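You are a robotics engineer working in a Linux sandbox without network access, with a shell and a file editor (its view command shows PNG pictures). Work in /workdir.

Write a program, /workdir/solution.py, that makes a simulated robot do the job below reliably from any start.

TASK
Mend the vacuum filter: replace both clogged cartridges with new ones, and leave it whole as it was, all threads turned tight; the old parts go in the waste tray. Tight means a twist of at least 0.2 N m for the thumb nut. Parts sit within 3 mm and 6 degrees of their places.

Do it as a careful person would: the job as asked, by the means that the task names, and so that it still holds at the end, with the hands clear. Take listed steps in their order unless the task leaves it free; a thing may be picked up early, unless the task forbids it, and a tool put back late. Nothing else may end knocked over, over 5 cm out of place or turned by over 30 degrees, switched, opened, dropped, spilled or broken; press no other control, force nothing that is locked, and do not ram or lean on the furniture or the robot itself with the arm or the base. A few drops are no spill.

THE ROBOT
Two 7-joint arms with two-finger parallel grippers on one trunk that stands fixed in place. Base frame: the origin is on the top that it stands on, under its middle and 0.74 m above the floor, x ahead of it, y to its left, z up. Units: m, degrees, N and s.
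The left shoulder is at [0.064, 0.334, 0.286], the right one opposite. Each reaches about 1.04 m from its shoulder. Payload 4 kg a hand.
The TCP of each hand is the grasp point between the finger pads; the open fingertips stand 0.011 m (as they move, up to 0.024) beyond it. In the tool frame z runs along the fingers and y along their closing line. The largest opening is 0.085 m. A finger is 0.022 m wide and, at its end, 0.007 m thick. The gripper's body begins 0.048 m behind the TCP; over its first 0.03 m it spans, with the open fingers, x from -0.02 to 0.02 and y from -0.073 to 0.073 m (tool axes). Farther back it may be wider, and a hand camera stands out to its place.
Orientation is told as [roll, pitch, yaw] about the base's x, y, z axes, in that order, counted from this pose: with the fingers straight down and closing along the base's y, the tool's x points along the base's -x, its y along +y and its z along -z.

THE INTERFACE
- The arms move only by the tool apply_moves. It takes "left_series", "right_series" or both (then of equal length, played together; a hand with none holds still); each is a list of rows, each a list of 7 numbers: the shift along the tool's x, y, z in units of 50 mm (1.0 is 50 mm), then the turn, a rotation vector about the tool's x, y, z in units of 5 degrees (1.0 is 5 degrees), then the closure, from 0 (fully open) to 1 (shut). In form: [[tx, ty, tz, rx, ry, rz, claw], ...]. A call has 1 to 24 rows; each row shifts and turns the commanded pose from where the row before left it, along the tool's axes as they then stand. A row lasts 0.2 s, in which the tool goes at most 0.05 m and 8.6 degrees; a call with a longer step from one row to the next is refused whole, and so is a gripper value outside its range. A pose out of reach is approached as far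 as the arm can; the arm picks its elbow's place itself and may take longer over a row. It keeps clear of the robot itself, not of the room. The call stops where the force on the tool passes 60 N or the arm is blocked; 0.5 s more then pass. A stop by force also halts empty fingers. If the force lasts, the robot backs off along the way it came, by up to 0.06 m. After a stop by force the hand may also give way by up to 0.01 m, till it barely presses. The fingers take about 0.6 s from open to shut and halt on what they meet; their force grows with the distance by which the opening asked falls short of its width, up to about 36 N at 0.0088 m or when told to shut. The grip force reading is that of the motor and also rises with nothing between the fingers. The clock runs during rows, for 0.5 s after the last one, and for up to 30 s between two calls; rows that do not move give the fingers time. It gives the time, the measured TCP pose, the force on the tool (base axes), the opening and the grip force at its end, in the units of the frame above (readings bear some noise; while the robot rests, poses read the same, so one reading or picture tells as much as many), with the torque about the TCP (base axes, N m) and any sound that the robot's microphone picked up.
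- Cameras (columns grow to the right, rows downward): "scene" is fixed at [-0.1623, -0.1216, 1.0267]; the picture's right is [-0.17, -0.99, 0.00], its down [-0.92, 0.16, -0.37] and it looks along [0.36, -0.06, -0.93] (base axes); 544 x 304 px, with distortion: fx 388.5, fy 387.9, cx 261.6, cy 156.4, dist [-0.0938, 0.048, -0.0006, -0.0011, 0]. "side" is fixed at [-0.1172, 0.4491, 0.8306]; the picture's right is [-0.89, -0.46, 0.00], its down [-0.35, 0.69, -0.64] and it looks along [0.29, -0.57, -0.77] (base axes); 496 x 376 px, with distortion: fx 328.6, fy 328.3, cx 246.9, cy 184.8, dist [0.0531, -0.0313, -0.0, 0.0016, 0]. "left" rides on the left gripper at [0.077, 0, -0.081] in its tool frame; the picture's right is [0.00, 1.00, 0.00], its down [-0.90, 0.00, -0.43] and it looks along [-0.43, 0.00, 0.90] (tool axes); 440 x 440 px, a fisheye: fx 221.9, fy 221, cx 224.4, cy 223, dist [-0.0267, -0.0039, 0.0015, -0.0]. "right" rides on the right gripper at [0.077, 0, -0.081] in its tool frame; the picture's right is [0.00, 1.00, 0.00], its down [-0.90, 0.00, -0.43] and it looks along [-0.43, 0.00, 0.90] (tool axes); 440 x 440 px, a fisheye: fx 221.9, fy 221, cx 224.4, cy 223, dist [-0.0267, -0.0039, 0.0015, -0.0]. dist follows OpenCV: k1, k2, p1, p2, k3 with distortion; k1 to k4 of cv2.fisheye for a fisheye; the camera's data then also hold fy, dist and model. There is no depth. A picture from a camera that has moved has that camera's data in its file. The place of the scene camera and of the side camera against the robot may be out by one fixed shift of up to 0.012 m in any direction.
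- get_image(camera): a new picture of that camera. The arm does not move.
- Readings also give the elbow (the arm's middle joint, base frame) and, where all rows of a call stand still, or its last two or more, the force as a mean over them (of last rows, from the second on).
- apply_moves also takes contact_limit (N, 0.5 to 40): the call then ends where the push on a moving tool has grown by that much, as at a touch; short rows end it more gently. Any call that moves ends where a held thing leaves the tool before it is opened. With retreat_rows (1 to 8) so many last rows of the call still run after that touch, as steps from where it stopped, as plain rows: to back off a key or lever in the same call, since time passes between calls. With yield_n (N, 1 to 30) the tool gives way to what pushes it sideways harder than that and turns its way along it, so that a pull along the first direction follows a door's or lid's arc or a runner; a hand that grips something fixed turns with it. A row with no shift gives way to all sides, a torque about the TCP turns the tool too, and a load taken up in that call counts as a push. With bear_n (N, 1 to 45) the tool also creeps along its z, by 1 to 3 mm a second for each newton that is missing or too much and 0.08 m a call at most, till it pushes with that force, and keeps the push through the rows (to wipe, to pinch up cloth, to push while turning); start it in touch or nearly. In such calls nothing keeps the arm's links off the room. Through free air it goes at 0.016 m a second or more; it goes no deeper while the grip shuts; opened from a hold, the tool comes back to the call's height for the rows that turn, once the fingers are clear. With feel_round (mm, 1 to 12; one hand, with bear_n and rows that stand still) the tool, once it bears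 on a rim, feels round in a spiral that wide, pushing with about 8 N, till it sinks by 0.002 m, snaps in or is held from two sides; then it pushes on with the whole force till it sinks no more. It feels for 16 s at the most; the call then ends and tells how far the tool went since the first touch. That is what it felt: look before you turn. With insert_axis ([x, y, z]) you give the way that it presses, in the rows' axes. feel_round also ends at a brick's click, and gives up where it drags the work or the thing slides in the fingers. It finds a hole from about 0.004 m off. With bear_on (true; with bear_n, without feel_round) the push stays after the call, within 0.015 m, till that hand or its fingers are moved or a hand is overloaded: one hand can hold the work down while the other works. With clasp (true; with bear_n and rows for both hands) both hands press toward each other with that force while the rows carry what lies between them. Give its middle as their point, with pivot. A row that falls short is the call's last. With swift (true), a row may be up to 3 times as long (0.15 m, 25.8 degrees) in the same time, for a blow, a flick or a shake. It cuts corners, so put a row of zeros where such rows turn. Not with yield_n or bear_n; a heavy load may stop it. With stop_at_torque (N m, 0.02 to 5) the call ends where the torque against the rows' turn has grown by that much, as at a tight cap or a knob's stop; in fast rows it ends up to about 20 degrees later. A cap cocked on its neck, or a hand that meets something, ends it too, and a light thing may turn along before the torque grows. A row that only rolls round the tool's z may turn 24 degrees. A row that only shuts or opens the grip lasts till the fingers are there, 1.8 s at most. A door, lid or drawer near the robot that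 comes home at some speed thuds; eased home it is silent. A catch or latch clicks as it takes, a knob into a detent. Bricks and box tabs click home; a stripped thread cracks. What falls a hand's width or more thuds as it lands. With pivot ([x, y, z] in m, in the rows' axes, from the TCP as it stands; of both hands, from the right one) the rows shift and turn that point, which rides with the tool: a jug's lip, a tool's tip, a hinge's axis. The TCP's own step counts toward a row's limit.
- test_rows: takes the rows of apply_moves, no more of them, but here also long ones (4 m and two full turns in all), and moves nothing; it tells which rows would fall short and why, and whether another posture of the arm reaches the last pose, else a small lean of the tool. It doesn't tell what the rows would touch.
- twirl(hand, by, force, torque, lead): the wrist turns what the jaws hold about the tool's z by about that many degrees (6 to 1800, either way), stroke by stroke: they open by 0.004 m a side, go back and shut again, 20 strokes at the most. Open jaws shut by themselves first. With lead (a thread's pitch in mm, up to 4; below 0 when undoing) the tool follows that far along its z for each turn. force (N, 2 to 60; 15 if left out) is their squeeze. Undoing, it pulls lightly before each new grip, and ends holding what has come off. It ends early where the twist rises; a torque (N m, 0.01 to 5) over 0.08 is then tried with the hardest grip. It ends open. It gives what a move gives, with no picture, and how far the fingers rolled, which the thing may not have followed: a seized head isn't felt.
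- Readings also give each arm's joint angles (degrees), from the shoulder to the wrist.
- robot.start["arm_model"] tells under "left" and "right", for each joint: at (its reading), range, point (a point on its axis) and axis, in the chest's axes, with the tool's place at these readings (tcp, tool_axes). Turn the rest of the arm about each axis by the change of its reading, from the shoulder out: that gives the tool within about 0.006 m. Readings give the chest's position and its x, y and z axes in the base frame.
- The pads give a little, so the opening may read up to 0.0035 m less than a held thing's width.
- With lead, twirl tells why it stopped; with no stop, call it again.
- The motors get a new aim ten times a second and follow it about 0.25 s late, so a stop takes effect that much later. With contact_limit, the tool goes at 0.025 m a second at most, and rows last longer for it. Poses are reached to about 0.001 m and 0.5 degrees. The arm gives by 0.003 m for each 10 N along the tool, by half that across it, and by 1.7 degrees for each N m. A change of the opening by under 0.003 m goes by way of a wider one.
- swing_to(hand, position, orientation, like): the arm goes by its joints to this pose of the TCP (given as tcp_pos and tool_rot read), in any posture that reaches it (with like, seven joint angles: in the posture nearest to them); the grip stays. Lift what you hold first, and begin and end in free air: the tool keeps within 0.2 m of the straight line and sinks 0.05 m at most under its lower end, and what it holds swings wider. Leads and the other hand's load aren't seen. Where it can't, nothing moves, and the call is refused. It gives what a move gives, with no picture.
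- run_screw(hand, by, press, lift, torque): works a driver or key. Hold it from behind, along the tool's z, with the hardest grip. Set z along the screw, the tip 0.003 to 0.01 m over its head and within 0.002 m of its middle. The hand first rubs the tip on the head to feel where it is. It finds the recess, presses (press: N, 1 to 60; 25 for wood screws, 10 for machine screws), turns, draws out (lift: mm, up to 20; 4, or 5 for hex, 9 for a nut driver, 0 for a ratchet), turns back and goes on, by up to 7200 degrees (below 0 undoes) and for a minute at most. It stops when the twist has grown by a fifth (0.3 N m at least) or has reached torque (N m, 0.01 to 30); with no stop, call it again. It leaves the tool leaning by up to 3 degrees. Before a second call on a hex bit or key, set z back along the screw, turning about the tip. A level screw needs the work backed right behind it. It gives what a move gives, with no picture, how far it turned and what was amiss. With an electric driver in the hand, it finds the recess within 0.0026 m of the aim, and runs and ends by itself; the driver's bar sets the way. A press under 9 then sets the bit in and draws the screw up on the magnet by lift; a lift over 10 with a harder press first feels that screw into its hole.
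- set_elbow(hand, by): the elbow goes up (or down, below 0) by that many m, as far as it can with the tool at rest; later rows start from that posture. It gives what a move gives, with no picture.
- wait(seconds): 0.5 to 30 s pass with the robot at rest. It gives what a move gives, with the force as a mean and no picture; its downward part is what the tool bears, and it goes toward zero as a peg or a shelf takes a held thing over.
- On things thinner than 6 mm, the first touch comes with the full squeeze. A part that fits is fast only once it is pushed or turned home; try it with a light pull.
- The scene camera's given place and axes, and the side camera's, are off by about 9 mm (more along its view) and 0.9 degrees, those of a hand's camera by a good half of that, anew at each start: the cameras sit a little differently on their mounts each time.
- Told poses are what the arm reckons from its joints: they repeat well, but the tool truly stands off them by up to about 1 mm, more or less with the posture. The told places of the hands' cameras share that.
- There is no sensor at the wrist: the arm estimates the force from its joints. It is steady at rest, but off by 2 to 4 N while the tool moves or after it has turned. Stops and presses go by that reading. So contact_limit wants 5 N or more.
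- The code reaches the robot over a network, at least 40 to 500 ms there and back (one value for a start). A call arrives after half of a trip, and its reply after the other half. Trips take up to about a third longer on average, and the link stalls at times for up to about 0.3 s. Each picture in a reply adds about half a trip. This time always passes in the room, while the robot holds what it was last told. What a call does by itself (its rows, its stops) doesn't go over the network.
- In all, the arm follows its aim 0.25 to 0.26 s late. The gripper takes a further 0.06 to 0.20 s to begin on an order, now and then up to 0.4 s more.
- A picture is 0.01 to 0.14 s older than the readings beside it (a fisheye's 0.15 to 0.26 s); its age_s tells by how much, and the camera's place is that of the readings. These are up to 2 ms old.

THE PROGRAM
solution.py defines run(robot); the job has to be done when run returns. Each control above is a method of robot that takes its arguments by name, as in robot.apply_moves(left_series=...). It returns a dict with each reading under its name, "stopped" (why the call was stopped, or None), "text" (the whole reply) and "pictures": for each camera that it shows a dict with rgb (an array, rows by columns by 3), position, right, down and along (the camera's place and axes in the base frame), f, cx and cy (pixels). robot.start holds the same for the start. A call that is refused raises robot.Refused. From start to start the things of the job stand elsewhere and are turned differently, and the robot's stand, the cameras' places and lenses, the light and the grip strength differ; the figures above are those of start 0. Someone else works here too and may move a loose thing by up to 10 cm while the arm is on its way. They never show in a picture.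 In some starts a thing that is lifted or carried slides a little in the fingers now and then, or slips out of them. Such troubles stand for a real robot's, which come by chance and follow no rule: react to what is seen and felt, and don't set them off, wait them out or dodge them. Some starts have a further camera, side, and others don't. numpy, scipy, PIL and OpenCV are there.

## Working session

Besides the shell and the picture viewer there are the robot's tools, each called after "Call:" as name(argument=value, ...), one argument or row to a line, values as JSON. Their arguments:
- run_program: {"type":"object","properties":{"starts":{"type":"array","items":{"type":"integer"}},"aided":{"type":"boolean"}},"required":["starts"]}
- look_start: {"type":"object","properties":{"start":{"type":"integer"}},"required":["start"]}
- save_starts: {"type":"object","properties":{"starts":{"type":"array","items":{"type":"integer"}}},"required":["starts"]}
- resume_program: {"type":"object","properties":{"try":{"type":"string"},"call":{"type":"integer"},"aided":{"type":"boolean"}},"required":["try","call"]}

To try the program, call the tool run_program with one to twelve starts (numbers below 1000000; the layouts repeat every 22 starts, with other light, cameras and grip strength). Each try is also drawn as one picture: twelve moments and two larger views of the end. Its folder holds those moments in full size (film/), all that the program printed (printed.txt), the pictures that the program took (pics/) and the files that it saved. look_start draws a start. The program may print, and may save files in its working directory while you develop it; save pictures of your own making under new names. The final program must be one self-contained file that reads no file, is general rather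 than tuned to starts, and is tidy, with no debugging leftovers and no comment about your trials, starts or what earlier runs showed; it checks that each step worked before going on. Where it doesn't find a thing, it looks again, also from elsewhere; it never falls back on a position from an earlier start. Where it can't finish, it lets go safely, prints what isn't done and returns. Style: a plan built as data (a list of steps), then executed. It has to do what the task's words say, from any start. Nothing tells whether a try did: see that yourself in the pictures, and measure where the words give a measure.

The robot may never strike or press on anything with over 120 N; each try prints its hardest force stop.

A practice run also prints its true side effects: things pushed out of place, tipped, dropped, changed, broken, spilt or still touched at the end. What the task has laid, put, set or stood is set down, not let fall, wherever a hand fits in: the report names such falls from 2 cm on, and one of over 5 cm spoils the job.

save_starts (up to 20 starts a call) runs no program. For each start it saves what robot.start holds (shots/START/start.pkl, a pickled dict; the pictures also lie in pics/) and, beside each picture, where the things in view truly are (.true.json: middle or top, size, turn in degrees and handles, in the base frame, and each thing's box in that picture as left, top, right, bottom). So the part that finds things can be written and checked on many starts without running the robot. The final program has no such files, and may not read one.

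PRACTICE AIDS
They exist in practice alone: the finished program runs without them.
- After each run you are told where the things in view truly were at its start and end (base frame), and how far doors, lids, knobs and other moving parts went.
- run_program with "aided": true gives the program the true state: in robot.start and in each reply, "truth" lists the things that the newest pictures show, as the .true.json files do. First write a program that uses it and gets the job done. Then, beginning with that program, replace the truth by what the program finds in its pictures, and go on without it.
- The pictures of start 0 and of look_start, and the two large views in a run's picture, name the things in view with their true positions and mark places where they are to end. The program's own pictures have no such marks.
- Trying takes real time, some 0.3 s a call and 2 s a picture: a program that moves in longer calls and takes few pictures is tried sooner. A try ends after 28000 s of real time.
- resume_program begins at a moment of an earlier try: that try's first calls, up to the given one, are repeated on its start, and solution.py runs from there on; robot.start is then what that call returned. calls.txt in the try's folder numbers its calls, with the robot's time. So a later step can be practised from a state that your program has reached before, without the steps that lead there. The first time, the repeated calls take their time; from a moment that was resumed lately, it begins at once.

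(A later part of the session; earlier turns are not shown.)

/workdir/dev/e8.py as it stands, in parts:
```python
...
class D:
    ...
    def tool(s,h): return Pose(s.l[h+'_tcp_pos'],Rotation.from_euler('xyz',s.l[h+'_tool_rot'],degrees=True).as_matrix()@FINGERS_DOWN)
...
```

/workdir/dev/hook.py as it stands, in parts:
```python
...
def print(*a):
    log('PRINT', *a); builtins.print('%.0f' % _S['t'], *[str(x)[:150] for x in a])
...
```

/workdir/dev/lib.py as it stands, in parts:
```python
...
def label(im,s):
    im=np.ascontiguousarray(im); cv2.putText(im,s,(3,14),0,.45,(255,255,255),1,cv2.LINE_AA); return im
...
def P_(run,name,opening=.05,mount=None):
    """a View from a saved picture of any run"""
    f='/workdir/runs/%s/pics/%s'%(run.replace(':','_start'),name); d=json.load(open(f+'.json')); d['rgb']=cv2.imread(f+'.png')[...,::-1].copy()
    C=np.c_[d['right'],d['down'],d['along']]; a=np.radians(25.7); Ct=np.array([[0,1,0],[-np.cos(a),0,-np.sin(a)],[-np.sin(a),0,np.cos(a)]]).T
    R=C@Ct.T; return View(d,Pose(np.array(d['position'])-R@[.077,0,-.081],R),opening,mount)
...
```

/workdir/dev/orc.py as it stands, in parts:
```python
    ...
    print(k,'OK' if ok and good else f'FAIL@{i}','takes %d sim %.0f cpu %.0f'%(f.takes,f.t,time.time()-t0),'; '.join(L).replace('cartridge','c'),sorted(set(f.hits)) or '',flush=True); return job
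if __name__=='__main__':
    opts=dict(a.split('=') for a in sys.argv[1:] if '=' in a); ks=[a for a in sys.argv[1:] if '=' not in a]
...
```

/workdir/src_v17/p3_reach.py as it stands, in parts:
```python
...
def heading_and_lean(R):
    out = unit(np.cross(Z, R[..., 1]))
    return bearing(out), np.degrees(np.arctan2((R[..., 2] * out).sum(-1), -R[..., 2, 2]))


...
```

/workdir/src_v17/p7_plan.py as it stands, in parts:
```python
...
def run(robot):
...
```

Call:
run_program(
  starts=[200,201,202,203,204,205,206,207,208,209,210],
)

```text
start 200: the program ran to its end; ended at 882 s after 391 calls; force stops 0; side effects: none; picture: runs/027_start200/film.png
truly, at the start (base frame, m): filter manifold middle [0.149, 0.131, 0.058], turned -105.0 degrees; new cartridge middle [-0.002, -0.093, 0.028], turned -91.0 degrees; filter bowl middle [0.159, 0.172, 0.064], turned -105.0 degrees; new cartridge middle [0.156, -0.161, 0.028], turned -88.0 degrees; filter bowl middle [0.138, 0.091, 0.064], turned -105.0 degrees; filter yoke middle [0.149, 0.131, 0.104], turned -105.0 degrees; thumb nut middle [0.173, 0.222, 0.119], turned -105.0 degrees; thumb nut middle [0.125, 0.041, 0.119], turned -105.0 degrees; clogged cartridge middle [0.159, 0.172, 0.063], turned -105.0 degrees; clogged cartridge middle [0.138, 0.091, 0.063], turned -105.0 degrees; waste tray top [0.227, 0.43, 0.004], turned -107.0 degrees; leaflet middle [0.355, 0.076, 0.133], turned -94.0 degrees; door lever middle [0.464, 0.861, 0.281], turned to -0.0 degrees (shut 0.0, open 40.0); waste tray middle [0.227, 0.43, 0.015], turned -107.0 degrees
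truly, at the end (base frame, m): filter manifold middle [0.15, 0.131, 0.058], turned -106.0 degrees; new cartridge middle [-0.002, -0.093, 0.028], turned -91.0 degrees; filter bowl middle [0.161, 0.171, 0.064], turned -106.0 degrees; new cartridge middle [0.156, -0.161, 0.028], turned -88.0 degrees; filter bowl middle [0.138, 0.09, 0.064], turned -106.0 degrees; filter yoke middle [0.149, 0.131, 0.104], turned -106.0 degrees; thumb nut middle [0.236, 0.245, 0.013], turned -5.0 degrees; thumb nut middle [0.02, 0.129, 0.009], turned -166.0 degrees; clogged cartridge middle [0.161, 0.171, 0.063], turned -106.0 degrees; clogged cartridge middle [0.138, 0.09, 0.063], turned -106.0 degrees; waste tray top [0.227, 0.431, 0.004], turned -107.0 degrees; leaflet middle [0.355, 0.076, 0.133], turned -94.0 degrees; waste tray middle [0.227, 0.431, 0.015], turned -107.0 degrees
truly, parts that move: door lever turns from 0 (shut) to 40 (open) degrees: -0 at the start, -0 to -0 on the way, -0 at the end; brown mailer left lid wing turns from 90 (shut) to 0 (open) degrees: 0 at the start, 0 to 0 on the way, 0 at the end
unscrew the second thumb nut: nut 2 slipped out of the fingers
unscrew the second thumb nut: no hand could get at nut 2
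unscrew the second thumb nut: no hand could get at nut 2
unscrew the second thumb nut: no hand could get at nut 2
unscrew the second thumb nut: no hand could get at nut 2
unscrew the second thumb nut: the fingers did not find nut 2
unscrew the second thumb nut: no hand could get at nut 2
unscrew the second thumb nut: no hand could get at nut 2
unscrew the second thumb nut: no hand could get at nut 2
unscrew the second thumb nut: no hand could get at nut 2
unscrew the second thumb nut: no hand could get at nut 2
unscrew the second thumb nut: no hand could get at nut 2
Not done: unscrew the second thumb nut; lift off the yoke; lift off the first bowl; lift off the second bowl; put the first clogged cartridge in the tray; put the second clogged cartridge in the tray; fit the first new cartridge; fit the second new cartridge; put the first bowl back; put the second bowl back; put the yoke back; screw the first thumb nut on; screw the second thumb nut on; tighten the second thumb nut; tighten the first thumb nut; look the filter over

start 201: the program ran to its end; ended at 1824 s after 959 calls; force stops 0; side effects: none; picture: runs/027_start201/film.png
truly, at the start (base frame, m): filter manifold middle [0.148, -0.016, 0.058], turned -96.0 degrees; new cartridge middle [-0.001, -0.102, 0.028], turned -123.0 degrees; filter bowl middle [0.152, 0.026, 0.064], turned -96.0 degrees; new cartridge middle [0.027, -0.186, 0.028], turned -105.0 degrees; filter bowl middle [0.143, -0.057, 0.064], turned -96.0 degrees; filter yoke middle [0.148, -0.016, 0.104], turned -96.0 degrees; thumb nut middle [0.157, 0.078, 0.119], turned -96.0 degrees; thumb nut middle [0.138, -0.109, 0.119], turned -96.0 degrees; clogged cartridge middle [0.152, 0.026, 0.063], turned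 -96.0 degrees; clogged cartridge middle [0.143, -0.057, 0.063], turned -96.0 degrees; waste tray top [0.263, 0.329, 0.004], turned -99.0 degrees; leaflet middle [0.358, -0.023, 0.133], turned -91.0 degrees; waste tray middle [0.263, 0.329, 0.015], turned -99.0 degrees
truly, at the end (base frame, m): filter manifold middle [0.154, -0.015, 0.058], turned -94.0 degrees; new cartridge middle [0.152, -0.057, 0.063], turned -106.0 degrees; filter bowl middle [0.158, 0.026, 0.064], turned 100.0 degrees; new cartridge middle [0.158, 0.026, 0.063], turned -88.0 degrees; filter bowl middle [0.152, -0.057, 0.064], turned -138.0 degrees; filter yoke middle [0.154, -0.016, 0.104], turned -94.0 degrees; thumb nut middle [0.161, 0.078, 0.119], turned -55.0 degrees; thumb nut middle [0.148, -0.109, 0.119], turned 59.0 degrees; clogged cartridge middle [0.269, 0.369, 0.032], turned -156.0 degrees; clogged cartridge middle [0.253, 0.292, 0.032], turned -111.0 degrees; waste tray top [0.263, 0.329, 0.004], turned -99.0 degrees; leaflet middle [0.358, -0.023, 0.133], turned -91.0 degrees
truly, parts that move: door lever turns from 0 (shut) to 40 (open) degrees: -0 at the start, -0 to -0 on the way, -0 at the end; brown mailer left inner wall turns from 90 (shut) to 0 (open) degrees: 0 at the start, 0 to 0 on the way, 0 at the end; brown mailer left wall top turns from 90 (shut) to 0 (open) degrees: -0 at the start, -0 to -0 on the way, -0 at the end
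nut 2 is tight: 0.50 N m
nut 1 is tight: 0.52 N m
The filter is mended.

start 202: the program ran to its end; ended at 1790 s after 950 calls; force stops 0; side effects: none; picture: runs/027_start202/film.png
truly, at the start (base frame, m): filter manifold middle [0.168, -0.056, 0.058], turned -84.0 degrees; new cartridge middle [0.025, -0.246, 0.028], turned -119.0 degrees; filter bowl middle [0.164, -0.015, 0.064], turned -84.0 degrees; new cartridge middle [0.136, -0.418, 0.028], turned -109.0 degrees; filter bowl middle [0.172, -0.098, 0.064], turned -84.0 degrees; filter yoke middle [0.168, -0.056, 0.104], turned -84.0 degrees; thumb nut middle [0.158, 0.037, 0.119], turned -84.0 degrees; thumb nut middle [0.178, -0.15, 0.119], turned -84.0 degrees; clogged cartridge middle [0.164, -0.015, 0.063], turned -84.0 degrees; clogged cartridge middle [0.172, -0.098, 0.063], turned -84.0 degrees; waste tray top [0.252, 0.198, 0.004], turned -97.0 degrees; leaflet middle [0.399, -0.154, 0.133], turned -90.0 degrees; waste tray middle [0.252, 0.198, 0.015], turned -97.0 degrees
truly, at the end (base frame, m): filter manifold middle [0.168, -0.056, 0.058], turned -87.0 degrees; new cartridge middle [0.165, -0.014, 0.063], turned 164.0 degrees; filter bowl middle [0.165, -0.014, 0.064], turned -15.0 degrees; new cartridge middle [0.17, -0.098, 0.063], turned 164.0 degrees; filter bowl middle [0.17, -0.097, 0.064], turned -71.0 degrees; filter yoke middle [0.168, -0.056, 0.104], turned -87.0 degrees; thumb nut middle [0.162, 0.038, 0.119], turned -4.0 degrees; thumb nut middle [0.173, -0.15, 0.119], turned -129.0 degrees; clogged cartridge middle [0.246, 0.158, 0.032], turned -115.0 degrees; clogged cartridge middle [0.255, 0.237, 0.032], turned -85.0 degrees; waste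 tray top [0.253, 0.198, 0.004], turned -97.0 degrees; waste tray middle [0.253, 0.198, 0.015], turned -97.0 degrees
fit the first new cartridge: new cartridge 1 did not come to rest at the height of its place
nut 2 is tight: 0.41 N m
nut 1 is tight: 0.43 N m
The filter is mended.

start 203: the program ran to its end; ended at 1785 s after 995 calls; force stops 0; side effects: none; picture: runs/027_start203/film.png
truly, at the start (base frame, m): filter manifold middle [0.178, 0.102, 0.058], turned -81.0 degrees; new cartridge middle [0.158, -0.126, 0.028], turned -70.0 degrees; filter bowl middle [0.171, 0.144, 0.064], turned -81.0 degrees; new cartridge middle [0.199, -0.201, 0.028], turned -76.0 degrees; filter bowl middle [0.185, 0.061, 0.064], turned -81.0 degrees; filter yoke middle [0.178, 0.102, 0.104], turned -81.0 degrees; thumb nut middle [0.163, 0.195, 0.119], turned -81.0 degrees; thumb nut middle [0.193, 0.009, 0.119], turned -81.0 degrees; clogged cartridge middle [0.171, 0.144, 0.063], turned -81.0 degrees; clogged cartridge middle [0.185, 0.061, 0.063], turned -81.0 degrees; waste tray top [0.275, 0.353, 0.004], turned -112.0 degrees; leaflet middle [0.393, 0.017, 0.133], turned -88.0 degrees; waste tray middle [0.275, 0.353, 0.015], turned -112.0 degrees; door lever middle [0.464, 0.861, 0.281], turned to -0.0 degrees (shut 0.0, open 40.0)
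truly, at the end (base frame, m): filter manifold middle [0.179, 0.103, 0.058], turned -79.0 degrees; new cartridge middle [0.171, 0.144, 0.063], turned -173.0 degrees; filter bowl middle [0.171, 0.144, 0.064], turned -79.0 degrees; new cartridge middle [0.187, 0.062, 0.063], turned -149.0 degrees; filter bowl middle [0.187, 0.062, 0.064], turned -79.0 degrees; filter yoke middle [0.179, 0.103, 0.104], turned -79.0 degrees; thumb nut middle [0.161, 0.195, 0.119], turned -153.0 degrees; thumb nut middle [0.197, 0.011, 0.119], turned 98.0 degrees; clogged cartridge middle [0.29, 0.391, 0.032], turned -142.0 degrees; clogged cartridge middle [0.257, 0.319, 0.032], turned 39.0 degrees; waste tray top [0.275, 0.353, 0.004], turned -112.0 degrees; leaflet middle [0.393, 0.017, 0.133], turned -88.0 degrees
truly, parts that move: door lever turns from 0 (shut) to 40 (open) degrees: -0 at the start, -0 to -0 on the way, -0 at the end; brown mailer left lid wing turns from 90 (shut) to 0 (open) degrees: 0 at the start, 0 to 0 on the way, 0 at the end; brown mailer left inner wall turns from 90 (shut) to 0 (open) degrees: 0 at the start, 0 to 0 on the way, 0 at the end; brown mailer left wall top turns from 90 (shut) to 0 (open) degrees: -0 at the start, -0 to -0 on the way, -0 at the end; brown mailer left outer wall turns from 90 (shut) to 0 (open) degrees: -0 at the start, -0 to -0 on the way, -0 at the end; brown mailer left back ear turns from 90 (shut) to 0 (open) degrees: 0 at the start, 0 to 0 on the way, 0 at the end
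fit the first new cartridge: new cartridge 1 has been moved
nut 2 is tight: 0.45 N m
nut 1 is tight: 0.66 N m
The filter is mended.

start 204: the program ran to its end; ended at 1104 s after 559 calls; force stops 0; side effects: none; picture: runs/027_start204/film.png
truly, at the start (base frame, m): filter manifold middle [0.163, -0.062, 0.058], turned -63.0 degrees; new cartridge middle [-0.021, -0.257, 0.028], turned -74.0 degrees; filter bowl middle [0.144, -0.025, 0.064], turned -63.0 degrees; new cartridge middle [0.175, -0.273, 0.028], turned -58.0 degrees; filter bowl middle [0.182, -0.1, 0.064], turned -63.0 degrees; filter yoke middle [0.163, -0.062, 0.104], turned -63.0 degrees; thumb nut middle [0.12, 0.021, 0.119], turned -63.0 degrees; thumb nut middle [0.205, -0.146, 0.119], turned -63.0 degrees; clogged cartridge middle [0.144, -0.025, 0.063], turned -63.0 degrees; clogged cartridge middle [0.182, -0.1, 0.063], turned -63.0 degrees; waste tray top [0.202, 0.18, 0.004], turned -90.0 degrees; leaflet middle [0.4, -0.126, 0.133], turned -85.0 degrees; waste tray middle [0.202, 0.18, 0.015], turned -90.0 degrees
truly, at the end (base frame, m): filter manifold middle [0.164, -0.061, 0.058], turned -64.0 degrees; new cartridge middle [0.145, -0.024, 0.063], turned -134.0 degrees; filter bowl middle [0.019, 0.193, 0.034], turned -79.0 degrees; new cartridge middle [0.182, -0.099, 0.063], turned -104.0 degrees; filter bowl middle [0.227, 0.033, 0.034], turned -109.0 degrees; filter yoke middle [0.355, 0.242, 0.006], turned -64.0 degrees; thumb nut middle [0.067, 0.113, 0.009], turned -123.0 degrees; thumb nut middle [0.052, -0.112, 0.009], turned -114.0 degrees; clogged cartridge middle [0.203, 0.221, 0.032], turned -109.0 degrees; clogged cartridge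 middle [0.203, 0.14, 0.032], turned -64.0 degrees; waste tray top [0.202, 0.18, 0.004], turned -90.0 degrees; waste tray middle [0.202, 0.18, 0.015], turned -90.0 degrees; door lever middle [0.464, 0.662, 0.281], turned to -0.0 degrees (shut 0.0, open 40.0)
truly, parts that move: door lever turns from 0 (shut) to 40 (open) degrees: -0 at the start, -0 to -0 on the way, -0 at the end
put the first bowl back: bowl 1 is not where it was
put the first bowl back: no hand could get at bowl 1
put the first bowl back: no hand could get at bowl 1
put the first bowl back: no hand could get at bowl 1
put the first bowl back: no hand could get at bowl 1
put the first bowl back: no hand could get at bowl 1
put the first bowl back: no hand could get at bowl 1
put the first bowl back: no hand could get at bowl 1
put the first bowl back: no hand could get at bowl 1
put the first bowl back: no hand could get at bowl 1
put the first bowl back: no hand could get at bowl 1
put the first bowl back: no hand could get at bowl 1
Not done: put the first bowl back; put the second bowl back; put the yoke back; screw the first thumb nut on; screw the second thumb nut on; tighten the second thumb nut; tighten the first thumb nut; look the filter over

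start 205: the program ran to its end; ended at 1766 s after 966 calls; force stops 0; side effects: none; picture: runs/027_start205/film.png
truly, at the start (base frame, m): filter manifold middle [0.173, -0.049, 0.058], turned -67.0 degrees; new cartridge middle [0.14, -0.27, 0.028], turned -101.0 degrees; filter bowl middle [0.156, -0.01, 0.064], turned -67.0 degrees; new cartridge middle [0.155, -0.334, 0.028], turned -74.0 degrees; filter bowl middle [0.189, -0.088, 0.064], turned -67.0 degrees; filter yoke middle [0.173, -0.049, 0.104], turned -67.0 degrees; thumb nut middle [0.136, 0.037, 0.119], turned -67.0 degrees; thumb nut middle [0.209, -0.136, 0.119], turned -67.0 degrees; clogged cartridge middle [0.156, -0.01, 0.063], turned -67.0 degrees; clogged cartridge middle [0.189, -0.088, 0.063], turned -67.0 degrees; waste tray top [0.217, 0.232, 0.004], turned -84.0 degrees; leaflet middle [0.41, -0.049, 0.133], turned -89.0 degrees; waste tray middle [0.217, 0.232, 0.015], turned -84.0 degrees
truly, at the end (base frame, m): filter manifold middle [0.166, -0.049, 0.058], turned -68.0 degrees; new cartridge middle [0.151, -0.01, 0.063], turned 170.0 degrees; filter bowl middle [0.151, -0.01, 0.064], turned 12.0 degrees; new cartridge middle [0.183, -0.088, 0.063], turned -129.0 degrees; filter bowl middle [0.183, -0.087, 0.064], turned -39.0 degrees; filter yoke middle [0.166, -0.048, 0.104], turned -68.0 degrees; thumb nut middle [0.131, 0.038, 0.119], turned 29.0 degrees; thumb nut middle [0.202, -0.136, 0.119], turned 148.0 degrees; clogged cartridge middle [0.214, 0.27, 0.032], turned 68.0 degrees; clogged cartridge middle [0.224, 0.193, 0.032], turned -97.0 degrees; waste tray top [0.217, 0.232, 0.004], turned -84.0 degrees; leaflet middle [0.41, -0.049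, 0.133], turned -89.0 degrees
truly, parts that move: door lever turns from 0 (shut) to 40 (open) degrees: -0 at the start, -0 to -0 on the way, -0 at the end
fit the first new cartridge: new cartridge 1 slipped out of the fingers
screw the second thumb nut on: nut 2 has been moved
nut 2 is tight: 0.52 N m
nut 1 is tight: 0.41 N m
The filter is mended.

start 206: the program ran to its end; ended at 1819 s after 947 calls; force stops 0; side effects: none; picture: runs/027_start206/film.png
truly, at the start (base frame, m): filter manifold middle [0.16, 0.051, 0.058], turned -110.0 degrees; new cartridge middle [0.01, -0.117, 0.028], turned -118.0 degrees; filter bowl middle [0.174, 0.091, 0.064], turned -110.0 degrees; new cartridge middle [0.013, -0.23, 0.028], turned -105.0 degrees; filter bowl middle [0.145, 0.012, 0.064], turned -110.0 degrees; filter yoke middle [0.16, 0.051, 0.104], turned -110.0 degrees; thumb nut middle [0.192, 0.139, 0.119], turned -110.0 degrees; thumb nut middle [0.128, -0.037, 0.119], turned -110.0 degrees; clogged cartridge middle [0.174, 0.091, 0.063], turned -110.0 degrees; clogged cartridge middle [0.145, 0.012, 0.063], turned -110.0 degrees; waste tray top [0.225, 0.345, 0.004], turned -90.0 degrees; leaflet middle [0.413, 0.105, 0.133], turned -87.0 degrees; door lever middle [0.464, 0.811, 0.281], turned to -0.0 degrees (shut 0.0, open 40.0); waste tray middle [0.225, 0.345, 0.015], turned -90.0 degrees
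truly, at the end (base frame, m): filter manifold middle [0.165, 0.068, 0.058], turned -114.0 degrees; new cartridge middle [0.148, 0.029, 0.063], turned -165.0 degrees; filter bowl middle [0.181, 0.106, 0.064], turned -98.0 degrees; new cartridge middle [0.181, 0.106, 0.063], turned -152.0 degrees; filter bowl middle [0.148, 0.029, 0.064], turned -143.0 degrees; filter yoke middle [0.165, 0.067, 0.104], turned -113.0 degrees; thumb nut middle [0.202, 0.154, 0.119], turned -114.0 degrees; thumb nut middle [0.127, -0.018, 0.119], turned 132.0 degrees; clogged cartridge middle [0.224, 0.386, 0.032], turned -65.0 degrees; clogged cartridge middle [0.224, 0.307, 0.032], turned -66.0 degrees; waste tray top [0.225, 0.345, 0.004], turned -90.0 degrees; leaflet middle [0.413, 0.105, 0.133], turned -87.0 degrees
truly, parts that move: door lever turns from 0 (shut) to 40 (open) degrees: -0 at the start, -0 to -0 on the way, -0 at the end; brown mailer left inner wall turns from 90 (shut) to 0 (open) degrees: 0 at the start, 0 to 0 on the way, 0 at the end; brown mailer left back ear turns from 90 (shut) to 0 (open) degrees: 0 at the start, 0 to 0 on the way, 0 at the end; brown mailer left outer wall turns from 90 (shut) to 0 (open) degrees: -0 at the start, -0 to -0 on the way, -0 at the end; brown mailer left wall top turns from 90 (shut) to 0 (open) degrees: -0 at the start, -0 to -0 on the way, -0 at the end; brown mailer left front ear turns from 90 (shut) to 0 (open) degrees: -0 at the start, -0 to -0 on the way, -0 at the end
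screw the first thumb nut on: the left arm was stopped: stopped in row 7 (left hand): the held thing left the tool; the commanded pose is now the measured one
screw the first thumb nut on: manifold has been moved
nut 2 is tight: 0.44 N m
nut 1 is tight: 0.36 N m
The filter is mended.

start 207: the program ran to its end; ended at 2067 s after 996 calls; force stops 0; side effects: none; picture: runs/027_start207/film.png
truly, at the start (base frame, m): filter manifold middle [0.163, 0.016, 0.058], turned -92.0 degrees; new cartridge middle [0.033, -0.148, 0.028], turned -77.0 degrees; filter bowl middle [0.164, 0.058, 0.064], turned -92.0 degrees; new cartridge middle [0.077, -0.236, 0.028], turned -123.0 degrees; filter bowl middle [0.162, -0.026, 0.064], turned -92.0 degrees; filter yoke middle [0.163, 0.016, 0.104], turned -92.0 degrees; thumb nut middle [0.166, 0.11, 0.119], turned -92.0 degrees; thumb nut middle [0.16, -0.078, 0.119], turned -92.0 degrees; clogged cartridge middle [0.164, 0.058, 0.063], turned -92.0 degrees; clogged cartridge middle [0.162, -0.026, 0.063], turned -92.0 degrees; waste tray top [0.217, 0.321, 0.004], turned -99.0 degrees; leaflet middle [0.417, 0.045, 0.133], turned -88.0 degrees; door lever middle [0.464, 0.762, 0.281], turned to -0.0 degrees (shut 0.0, open 40.0); waste tray middle [0.217, 0.321, 0.015], turned -99.0 degrees
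truly, at the end (base frame, m): filter manifold middle [0.16, 0.016, 0.058], turned -91.0 degrees; new cartridge middle [0.159, -0.026, 0.063], turned 15.0 degrees; filter bowl middle [0.16, 0.058, 0.064], turned -121.0 degrees; new cartridge middle [0.161, 0.058, 0.063], turned -122.0 degrees; filter bowl middle [0.159, -0.026, 0.064], turned -46.0 degrees; filter yoke middle [0.16, 0.016, 0.104], turned -91.0 degrees; thumb nut middle [0.161, 0.11, 0.119], turned 10.0 degrees; thumb nut middle [0.158, -0.078, 0.119], turned 79.0 degrees; clogged cartridge middle [0.222, 0.361, 0.032], turned -137.0 degrees; clogged cartridge middle [0.213, 0.286, 0.032], turned 42.0 degrees; waste tray top [0.217, 0.322, 0.004], turned -99.0 degrees; leaflet middle [0.417, 0.045, 0.133], turned -88.0 degrees
truly, parts that move: door lever turns from 0 (shut) to 40 (open) degrees: -0 at the start, -0 to -0 on the way, -0 at the end; brown mailer left inner wall turns from 90 (shut) to 0 (open) degrees: 0 at the start, 0 to 0 on the way, 0 at the end; brown mailer left wall top turns from 90 (shut) to 0 (open) degrees: -0 at the start, -0 to -0 on the way, -0 at the end
put the yoke back: yoke has been moved
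put the yoke back: yoke slipped out of the fingers
nut 2 is tight: 0.84 N m
nut 1 is tight: 0.50 N m
The filter is mended.

start 208: the program ran to its end; ended at 1742 s after 918 calls; force stops 0; side effects: none; picture: runs/027_start208/film.png
truly, at the start (base frame, m): filter manifold middle [0.169, -0.023, 0.058], turned -92.0 degrees; new cartridge middle [0.019, -0.214, 0.028], turned -77.0 degrees; filter bowl middle [0.171, 0.019, 0.064], turned -92.0 degrees; new cartridge middle [-0.005, -0.139, 0.028], turned -84.0 degrees; filter bowl middle [0.167, -0.065, 0.064], turned -92.0 degrees; filter yoke middle [0.169, -0.023, 0.104], turned -92.0 degrees; thumb nut middle [0.173, 0.07, 0.119], turned -92.0 degrees; thumb nut middle [0.166, -0.117, 0.119], turned -92.0 degrees; clogged cartridge middle [0.171, 0.019, 0.063], turned -92.0 degrees; clogged cartridge middle [0.167, -0.065, 0.063], turned -92.0 degrees; waste tray top [0.314, 0.303, 0.004], turned -100.0 degrees; leaflet middle [0.355, -0.048, 0.133], turned -96.0 degrees; waste tray middle [0.314, 0.303, 0.015], turned -100.0 degrees
truly, at the end (base frame, m): filter manifold middle [0.167, -0.026, 0.058], turned -90.0 degrees; new cartridge middle [0.167, 0.017, 0.063], turned -120.0 degrees; filter bowl middle [0.167, 0.017, 0.064], turned 149.0 degrees; new cartridge middle [0.167, -0.067, 0.063], turned -84.0 degrees; filter bowl middle [0.167, -0.067, 0.064], turned -59.0 degrees; filter yoke middle [0.167, -0.025, 0.104], turned -90.0 degrees; thumb nut middle [0.168, 0.068, 0.119], turned -40.0 degrees; thumb nut middle [0.166, -0.12, 0.119], turned 162.0 degrees; clogged cartridge middle [0.321, 0.343, 0.032], turned -137.0 degrees; clogged cartridge middle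 [0.309, 0.268, 0.032], turned 43.0 degrees; waste tray top [0.314, 0.303, 0.004], turned -100.0 degrees; leaflet middle [0.355, -0.048, 0.133], turned -96.0 degrees
truly, parts that move: door lever turns from 0 (shut) to 40 (open) degrees: -0 at the start, -0 to -0 on the way, -0 at the end; brown mailer left inner wall turns from 90 (shut) to 0 (open) degrees: 0 at the start, 0 to 0 on the way, 0 at the end; brown mailer left wall top turns from 90 (shut) to 0 (open) degrees: -0 at the start, -0 to -0 on the way, -0 at the end
nut 2 is tight: 0.59 N m
nut 1 is tight: 0.52 N m
The filter is mended.

start 209: the program ran to its end; ended at 1913 s after 1003 calls; force stops 0; side effects: none; picture: runs/027_start209/film.png
truly, at the start (base frame, m): filter manifold middle [0.194, 0.139, 0.058], turned -99.0 degrees; new cartridge middle [0.168, -0.141, 0.028], turned -108.0 degrees; filter bowl middle [0.201, 0.181, 0.064], turned -99.0 degrees; new cartridge middle [0.073, -0.224, 0.028], turned -82.0 degrees; filter bowl middle [0.188, 0.098, 0.064], turned -99.0 degrees; filter yoke middle [0.194, 0.139, 0.104], turned -99.0 degrees; thumb nut middle [0.209, 0.232, 0.119], turned -99.0 degrees; thumb nut middle [0.18, 0.047, 0.119], turned -99.0 degrees; clogged cartridge middle [0.201, 0.181, 0.063], turned -99.0 degrees; clogged cartridge middle [0.188, 0.098, 0.063], turned -99.0 degrees; waste tray top [0.21, 0.423, 0.004], turned -72.0 degrees; leaflet middle [0.413, 0.145, 0.133], turned -92.0 degrees; waste tray middle [0.21, 0.423, 0.015], turned -72.0 degrees; door lever middle [0.464, 0.861, 0.281], turned to -0.0 degrees (shut 0.0, open 40.0)
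truly, at the end (base frame, m): filter manifold middle [0.178, 0.133, 0.058], turned -94.0 degrees; new cartridge middle [0.175, 0.091, 0.063], turned -176.0 degrees; filter bowl middle [0.181, 0.175, 0.064], turned -110.0 degrees; new cartridge middle [0.181, 0.175, 0.063], turned -90.0 degrees; filter bowl middle [0.175, 0.091, 0.064], turned 145.0 degrees; filter yoke middle [0.178, 0.133, 0.104], turned -94.0 degrees; thumb nut middle [0.185, 0.227, 0.119], turned -171.0 degrees; thumb nut middle [0.171, 0.039, 0.119], turned 45.0 degrees; clogged cartridge middle [0.196, 0.462, 0.032], turned -117.0 degrees; clogged cartridge middle [0.22, 0.386, 0.032], turned 49.0 degrees; waste tray top [0.21, 0.423, 0.004], turned -72.0 degrees; leaflet middle [0.413, 0.145, 0.133], turned -92.0 degrees
truly, parts that move: door lever turns from 0 (shut) to 40 (open) degrees: -0 at the start, -0 to -0 on the way, -0 at the end; brown mailer left inner wall turns from 90 (shut) to 0 (open) degrees: 0 at the start, 0 to 0 on the way, 0 at the end; brown mailer left wall top turns from 90 (shut) to 0 (open) degrees: -0 at the start, -0 to -0 on the way, -0 at the end; brown mailer left outer wall turns from 90 (shut) to 0 (open) degrees: -0 at the start, -0 to -0 on the way, -0 at the end; brown mailer left front ear turns from 90 (shut) to 0 (open) degrees: -0 at the start, -0 to -0 on the way, -0 at the end; brown mailer left back ear turns from 90 (shut) to 0 (open) degrees: 0 at the start, 0 to 0 on the way, 0 at the end
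tighten the second thumb nut: manifold has been moved
nut 2 is tight: 0.72 N m
nut 1 is tight: 0.43 N m
The filter is mended.

start 210: the program ran to its end; ended at 1881 s after 1019 calls; force stops 0; side effects: none; picture: runs/027_start210/film.png
truly, at the start (base frame, m): filter manifold middle [0.181, 0.138, 0.058], turned -99.0 degrees; new cartridge middle [0.08, -0.079, 0.028], turned -122.0 degrees; filter bowl middle [0.187, 0.18, 0.064], turned -99.0 degrees; new cartridge middle [0.191, -0.091, 0.028], turned -93.0 degrees; filter bowl middle [0.174, 0.097, 0.064], turned -99.0 degrees; filter yoke middle [0.181, 0.138, 0.104], turned -99.0 degrees; thumb nut middle [0.195, 0.231, 0.119], turned -99.0 degrees; thumb nut middle [0.166, 0.046, 0.119], turned -99.0 degrees; clogged cartridge middle [0.187, 0.18, 0.063], turned -99.0 degrees; clogged cartridge middle [0.174, 0.097, 0.063], turned -99.0 degrees; waste tray top [0.224, 0.423, 0.004], turned -53.0 degrees; leaflet middle [0.415, 0.082, 0.133], turned -90.0 degrees; door lever middle [0.464, 0.861, 0.281], turned to -0.0 degrees (shut 0.0, open 40.0); waste tray middle [0.224, 0.423, 0.015], turned -53.0 degrees
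truly, at the end (base frame, m): filter manifold middle [0.177, 0.138, 0.058], turned -100.0 degrees; new cartridge middle [0.169, 0.097, 0.063], turned -138.0 degrees; filter bowl middle [0.184, 0.179, 0.064], turned -86.0 degrees; new cartridge middle [0.184, 0.179, 0.063], turned -153.0 degrees; filter bowl middle [0.169, 0.097, 0.064], turned -101.0 degrees; filter yoke middle [0.177, 0.138, 0.104], turned -100.0 degrees; thumb nut middle [0.194, 0.23, 0.119], turned -132.0 degrees; thumb nut middle [0.161, 0.046, 0.119], turned -174.0 degrees; clogged cartridge middle [0.199, 0.455, 0.032], turned -10.0 degrees; clogged cartridge middle [0.246, 0.393, 0.032], turned 95.0 degrees; waste tray top [0.224, 0.423, 0.004], turned -53.0 degrees; leaflet middle [0.415, 0.082, 0.133], turned -90.0 degrees
truly, parts that move: door lever turns from 0 (shut) to 40 (open) degrees: -0 at the start, -0 to -0 on the way, -0 at the end
nut 2 is tight: 0.64 N m
nut 1 is tight: 0.72 N m
The filter is mended.
```

View /workdir/runs/027_start200/film.png

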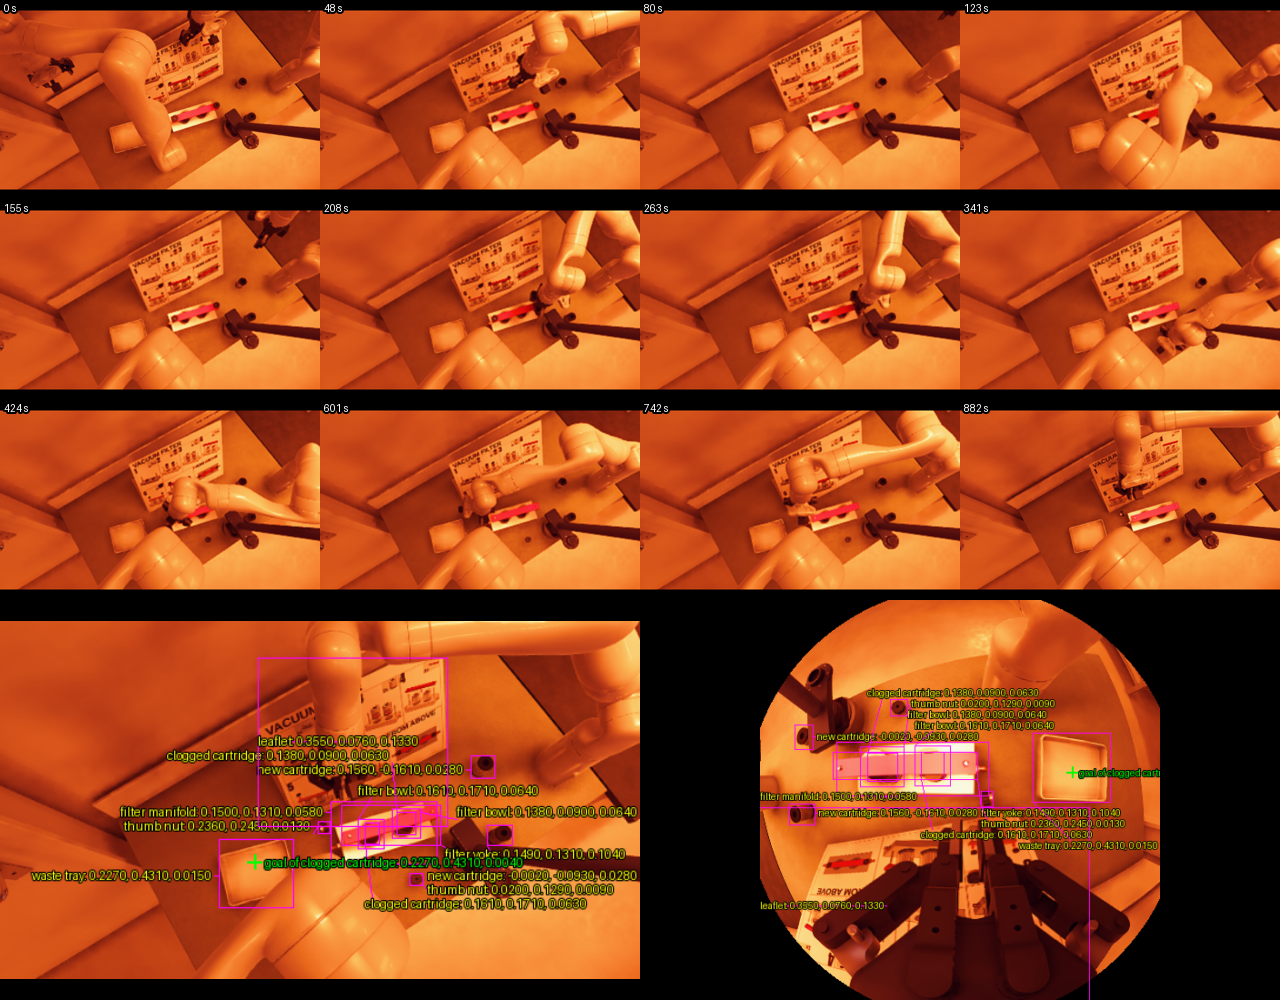

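View /workdir/runs/027_start204/film.png

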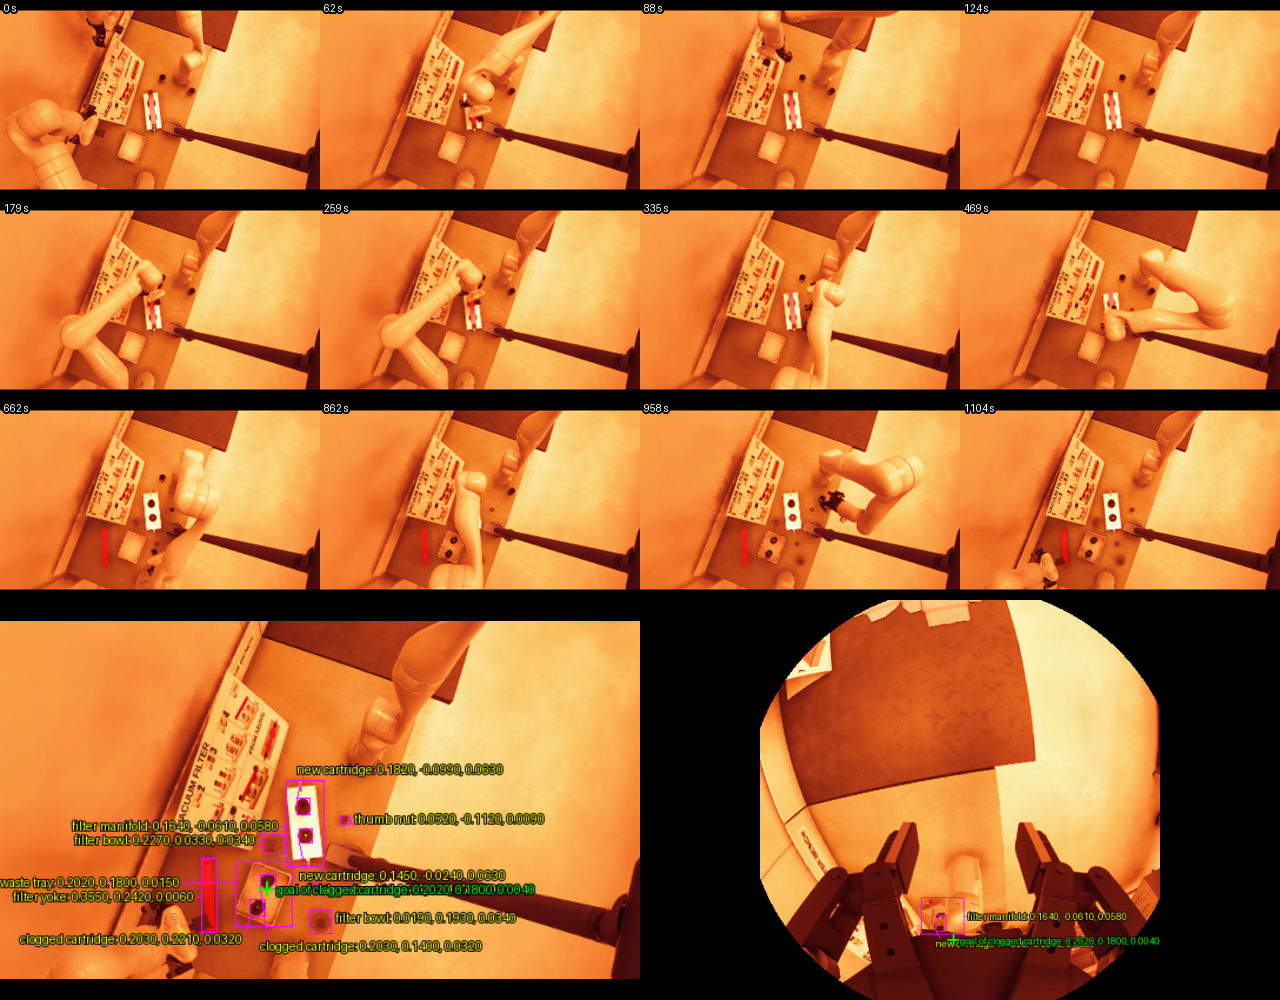

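```bash
cd /workdir/runs; ls 027_start200/pics | grep png | tr '\n' ' '; echo; tail -50 027_start200/calls.txt | cut -c1-220; ls 027_start204/pics | grep png | tr '\n' ' '; tail -20 027_start204/calls.txt | cut -c1-220
```

```text
000_left.png 000_right.png 000_scene.png 000_side.png 014_right.png 019_right.png 024_right.png 029_right.png 054_left.png 059_left.png 064_left.png 087_right.png 090_right.png 164_right.png 173_right.png 181_right.png 187_right.png 282_right.png 291_right.png 305_right.png 320_right.png 335_right.png 340_right.png 343_right.png 358_right.png 372_right.png 387_right.png 401_right.png 415_right.png 428_right.png 
342 763.6 s wait
343 763.8 s get_image
344 767.4 s swing_to
345 769.5 s swing_to
346 771.2 s apply_moves
347 776.7 s apply_moves
348 780.6 s apply_moves
349 782.0 s apply_moves
350 785.5 s apply_moves
351 787.4 s apply_moves
352 789.7 s swing_to
353 791.6 s swing_to
354 793.4 s apply_moves
355 794.5 s wait
356 794.7 s get_image
357 798.0 s swing_to
358 800.1 s swing_to
359 801.8 s apply_moves
360 807.3 s apply_moves
361 811.2 s apply_moves
362 812.6 s apply_moves
363 816.0 s apply_moves
364 818.4 s apply_moves
365 820.6 s swing_to
366 822.5 s swing_to
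367 824.3 s apply_moves
368 825.5 s wait
369 825.7 s get_image
370 829.3 s swing_to
371 831.4 s swing_to
372 833.1 s apply_moves
373 838.7 s apply_moves
374 842.6 s apply_moves
375 843.9 s apply_moves
376 847.4 s apply_moves
377 849.4 s apply_moves
378 851.6 s swing_to
379 853.6 s swing_to
380 855.3 s apply_moves
381 856.5 s wait
382 856.7 s get_image
383 860.4 s swing_to
384 862.7 s swing_to
385 864.7 s apply_moves
386 870.1 s apply_moves
387 874.0 s apply_moves
388 875.2 s apply_moves
389 878.7 s apply_moves
390 880.0 s apply_moves
391 882.1 s apply_moves
000_left.png 000_right.png 000_scene.png 000_side.png 016_right.png 022_right.png 027_right.png 033_right.png 043_right.png 052_right.png 072_left.png 077_left.png 082_left.png 088_left.png 092_left.png 156_left.png 164_left.png 183_right.png 186_right.png 247_right.png 255_right.png 262_right.png 266_right.png 275_right.png 284_right.png 291_right.png 295_right.png 305_right.png 313_right.png 319_right.png 326_right.png 337_right.png 346_right.png 353_right.png 359_right.png 373_right.png 381_right.png 387_right.png 392_right.png 403_right.png 411_right.png 431_left.png 435_left.png 444_left.png 453_left.png 458_left.png 464_left.png 477_left.png 483_left.png 512_right.png 517_right.png 526_right.png 535_right.png 554_left.png 560_left.png 574_left.png 578_left.png 592_left.png 598_left.png 601_left.png 606_left.png 611_left.png 540 1057.2 s get_image
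541 1060.7 s swing_to
542 1063.2 s swing_to
543 1064.5 s apply_moves
544 1065.7 s wait
545 1065.9 s get_image
546 1068.9 s swing_to
547 1070.1 s wait
548 1070.3 s get_image
549 1073.2 s swing_to
550 1076.4 s swing_to
551 1079.8 s swing_to
552 1081.0 s wait
553 1081.2 s get_image
554 1084.0 s swing_to
555 1085.7 s swing_to
556 1087.7 s swing_to
557 1088.9 s wait
558 1089.1 s get_image
559 1104.2 s apply_moves
```

```bash
cd /workdir/dev; cat vw.py | head -30; cat > a1.py <<'E'
from lib import *
def S(run,names,out,cols=4):
    ims=[label(cv2.imread('/workdir/runs/%s/pics/%s.png'%(run.replace(':','_start'),n)),n) for n in names]
    while len(ims)%cols: ims.append(ims[0]*0)
    cv2.imwrite(out,np.vstack([np.hstack(ims[i:i+cols]) for i in range(0,len(ims),cols)]))
    for n in names:
        v=P_(run,n); print(n,v.tool.p,np.round(heading_and_lean(v.tool.R)))
if __name__=='__main__':
    S(sys.argv[1],sys.argv[3:],sys.argv[2])
E
python3 a1.py 027:204 ../v/a.png 560_left 574_left 578_left 592_left 598_left 601_left 606_left 611_left; python3 a1.py 027:200 ../v/b.png 282_right 291_right 305_right 320_right 335_right 340_right 343_right 358_right 372_right 387_right 401_right 415_right
```

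```text
import cv2,numpy as np,pickle,sys
def load(f):
    if f.endswith('.pkl'): return pickle.load(open(f,'rb'))['pic']['rgb'][...,::-1].copy()
    return cv2.imread(f)
def wb(im):
    x=im.astype(float); m=x.sum(2)>30
    return np.clip(x/np.percentile(x[m],97,axis=0),0,1).__pow__(0.7).__mul__(255).astype(np.uint8)
def sheet(ims,out,cols=3,sc=1):
    ims=[cv2.resize(i,None,fx=sc,fy=sc,interpolation=cv2.INTER_CUBIC) for i in ims]
    H=max(i.shape[0] for i in ims); W=max(i.shape[1] for i in ims)
    ims=[cv2.copyMakeBorder(i,0,H-i.shape[0],0,W-i.shape[1],0) for i in ims]
    while len(ims)%cols: ims.append(np.zeros_like(ims[0]))
    cv2.imwrite(out,np.vstack([np.hstack(ims[j:j+cols]) for j in range(0,len(ims),cols)]))
560_left [ 0.019  -0.1916  0.1021] [45.  0.]
574_left [ 0.1442 -0.0233  0.2009] [-29.   0.]
578_left [ 0.1443 -0.0237  0.1187] [-29.   0.]
592_left [0.2266 0.0324 0.201 ] [30.  0.]
598_left [0.1271 0.079  0.341 ] [-45.   0.]
601_left [0.2437 0.1463 0.3408] [-15.   0.]
606_left [ 0.1632 -0.056   0.3413] [-165.    0.]
611_left [0.3106 0.2627 0.341 ] [-135.    0.]
282_right [0.2127 0.3039 0.1993] [62.  0.]
291_right [0.1846 0.1341 0.3395] [135.   0.]
305_right [0.185  0.1339 0.3392] [135.   0.]
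320_right [0.1848 0.1344 0.3395] [135.   0.]
335_right [0.185  0.1345 0.3396] [135.   0.]
340_right [0.2483 0.2571 0.1996] [180.  10.]
343_right [0.2479 0.2563 0.0628] [180.  10.]
358_right [0.185  0.1345 0.3396] [135.   0.]
372_right [0.1846 0.1346 0.3394] [135.   0.]
387_right [0.1847 0.1343 0.3394] [135.   0.]
401_right [0.1848 0.1344 0.3398] [135.   0.]
415_right [0.1852 0.1341 0.339 ] [135.   0.]
```

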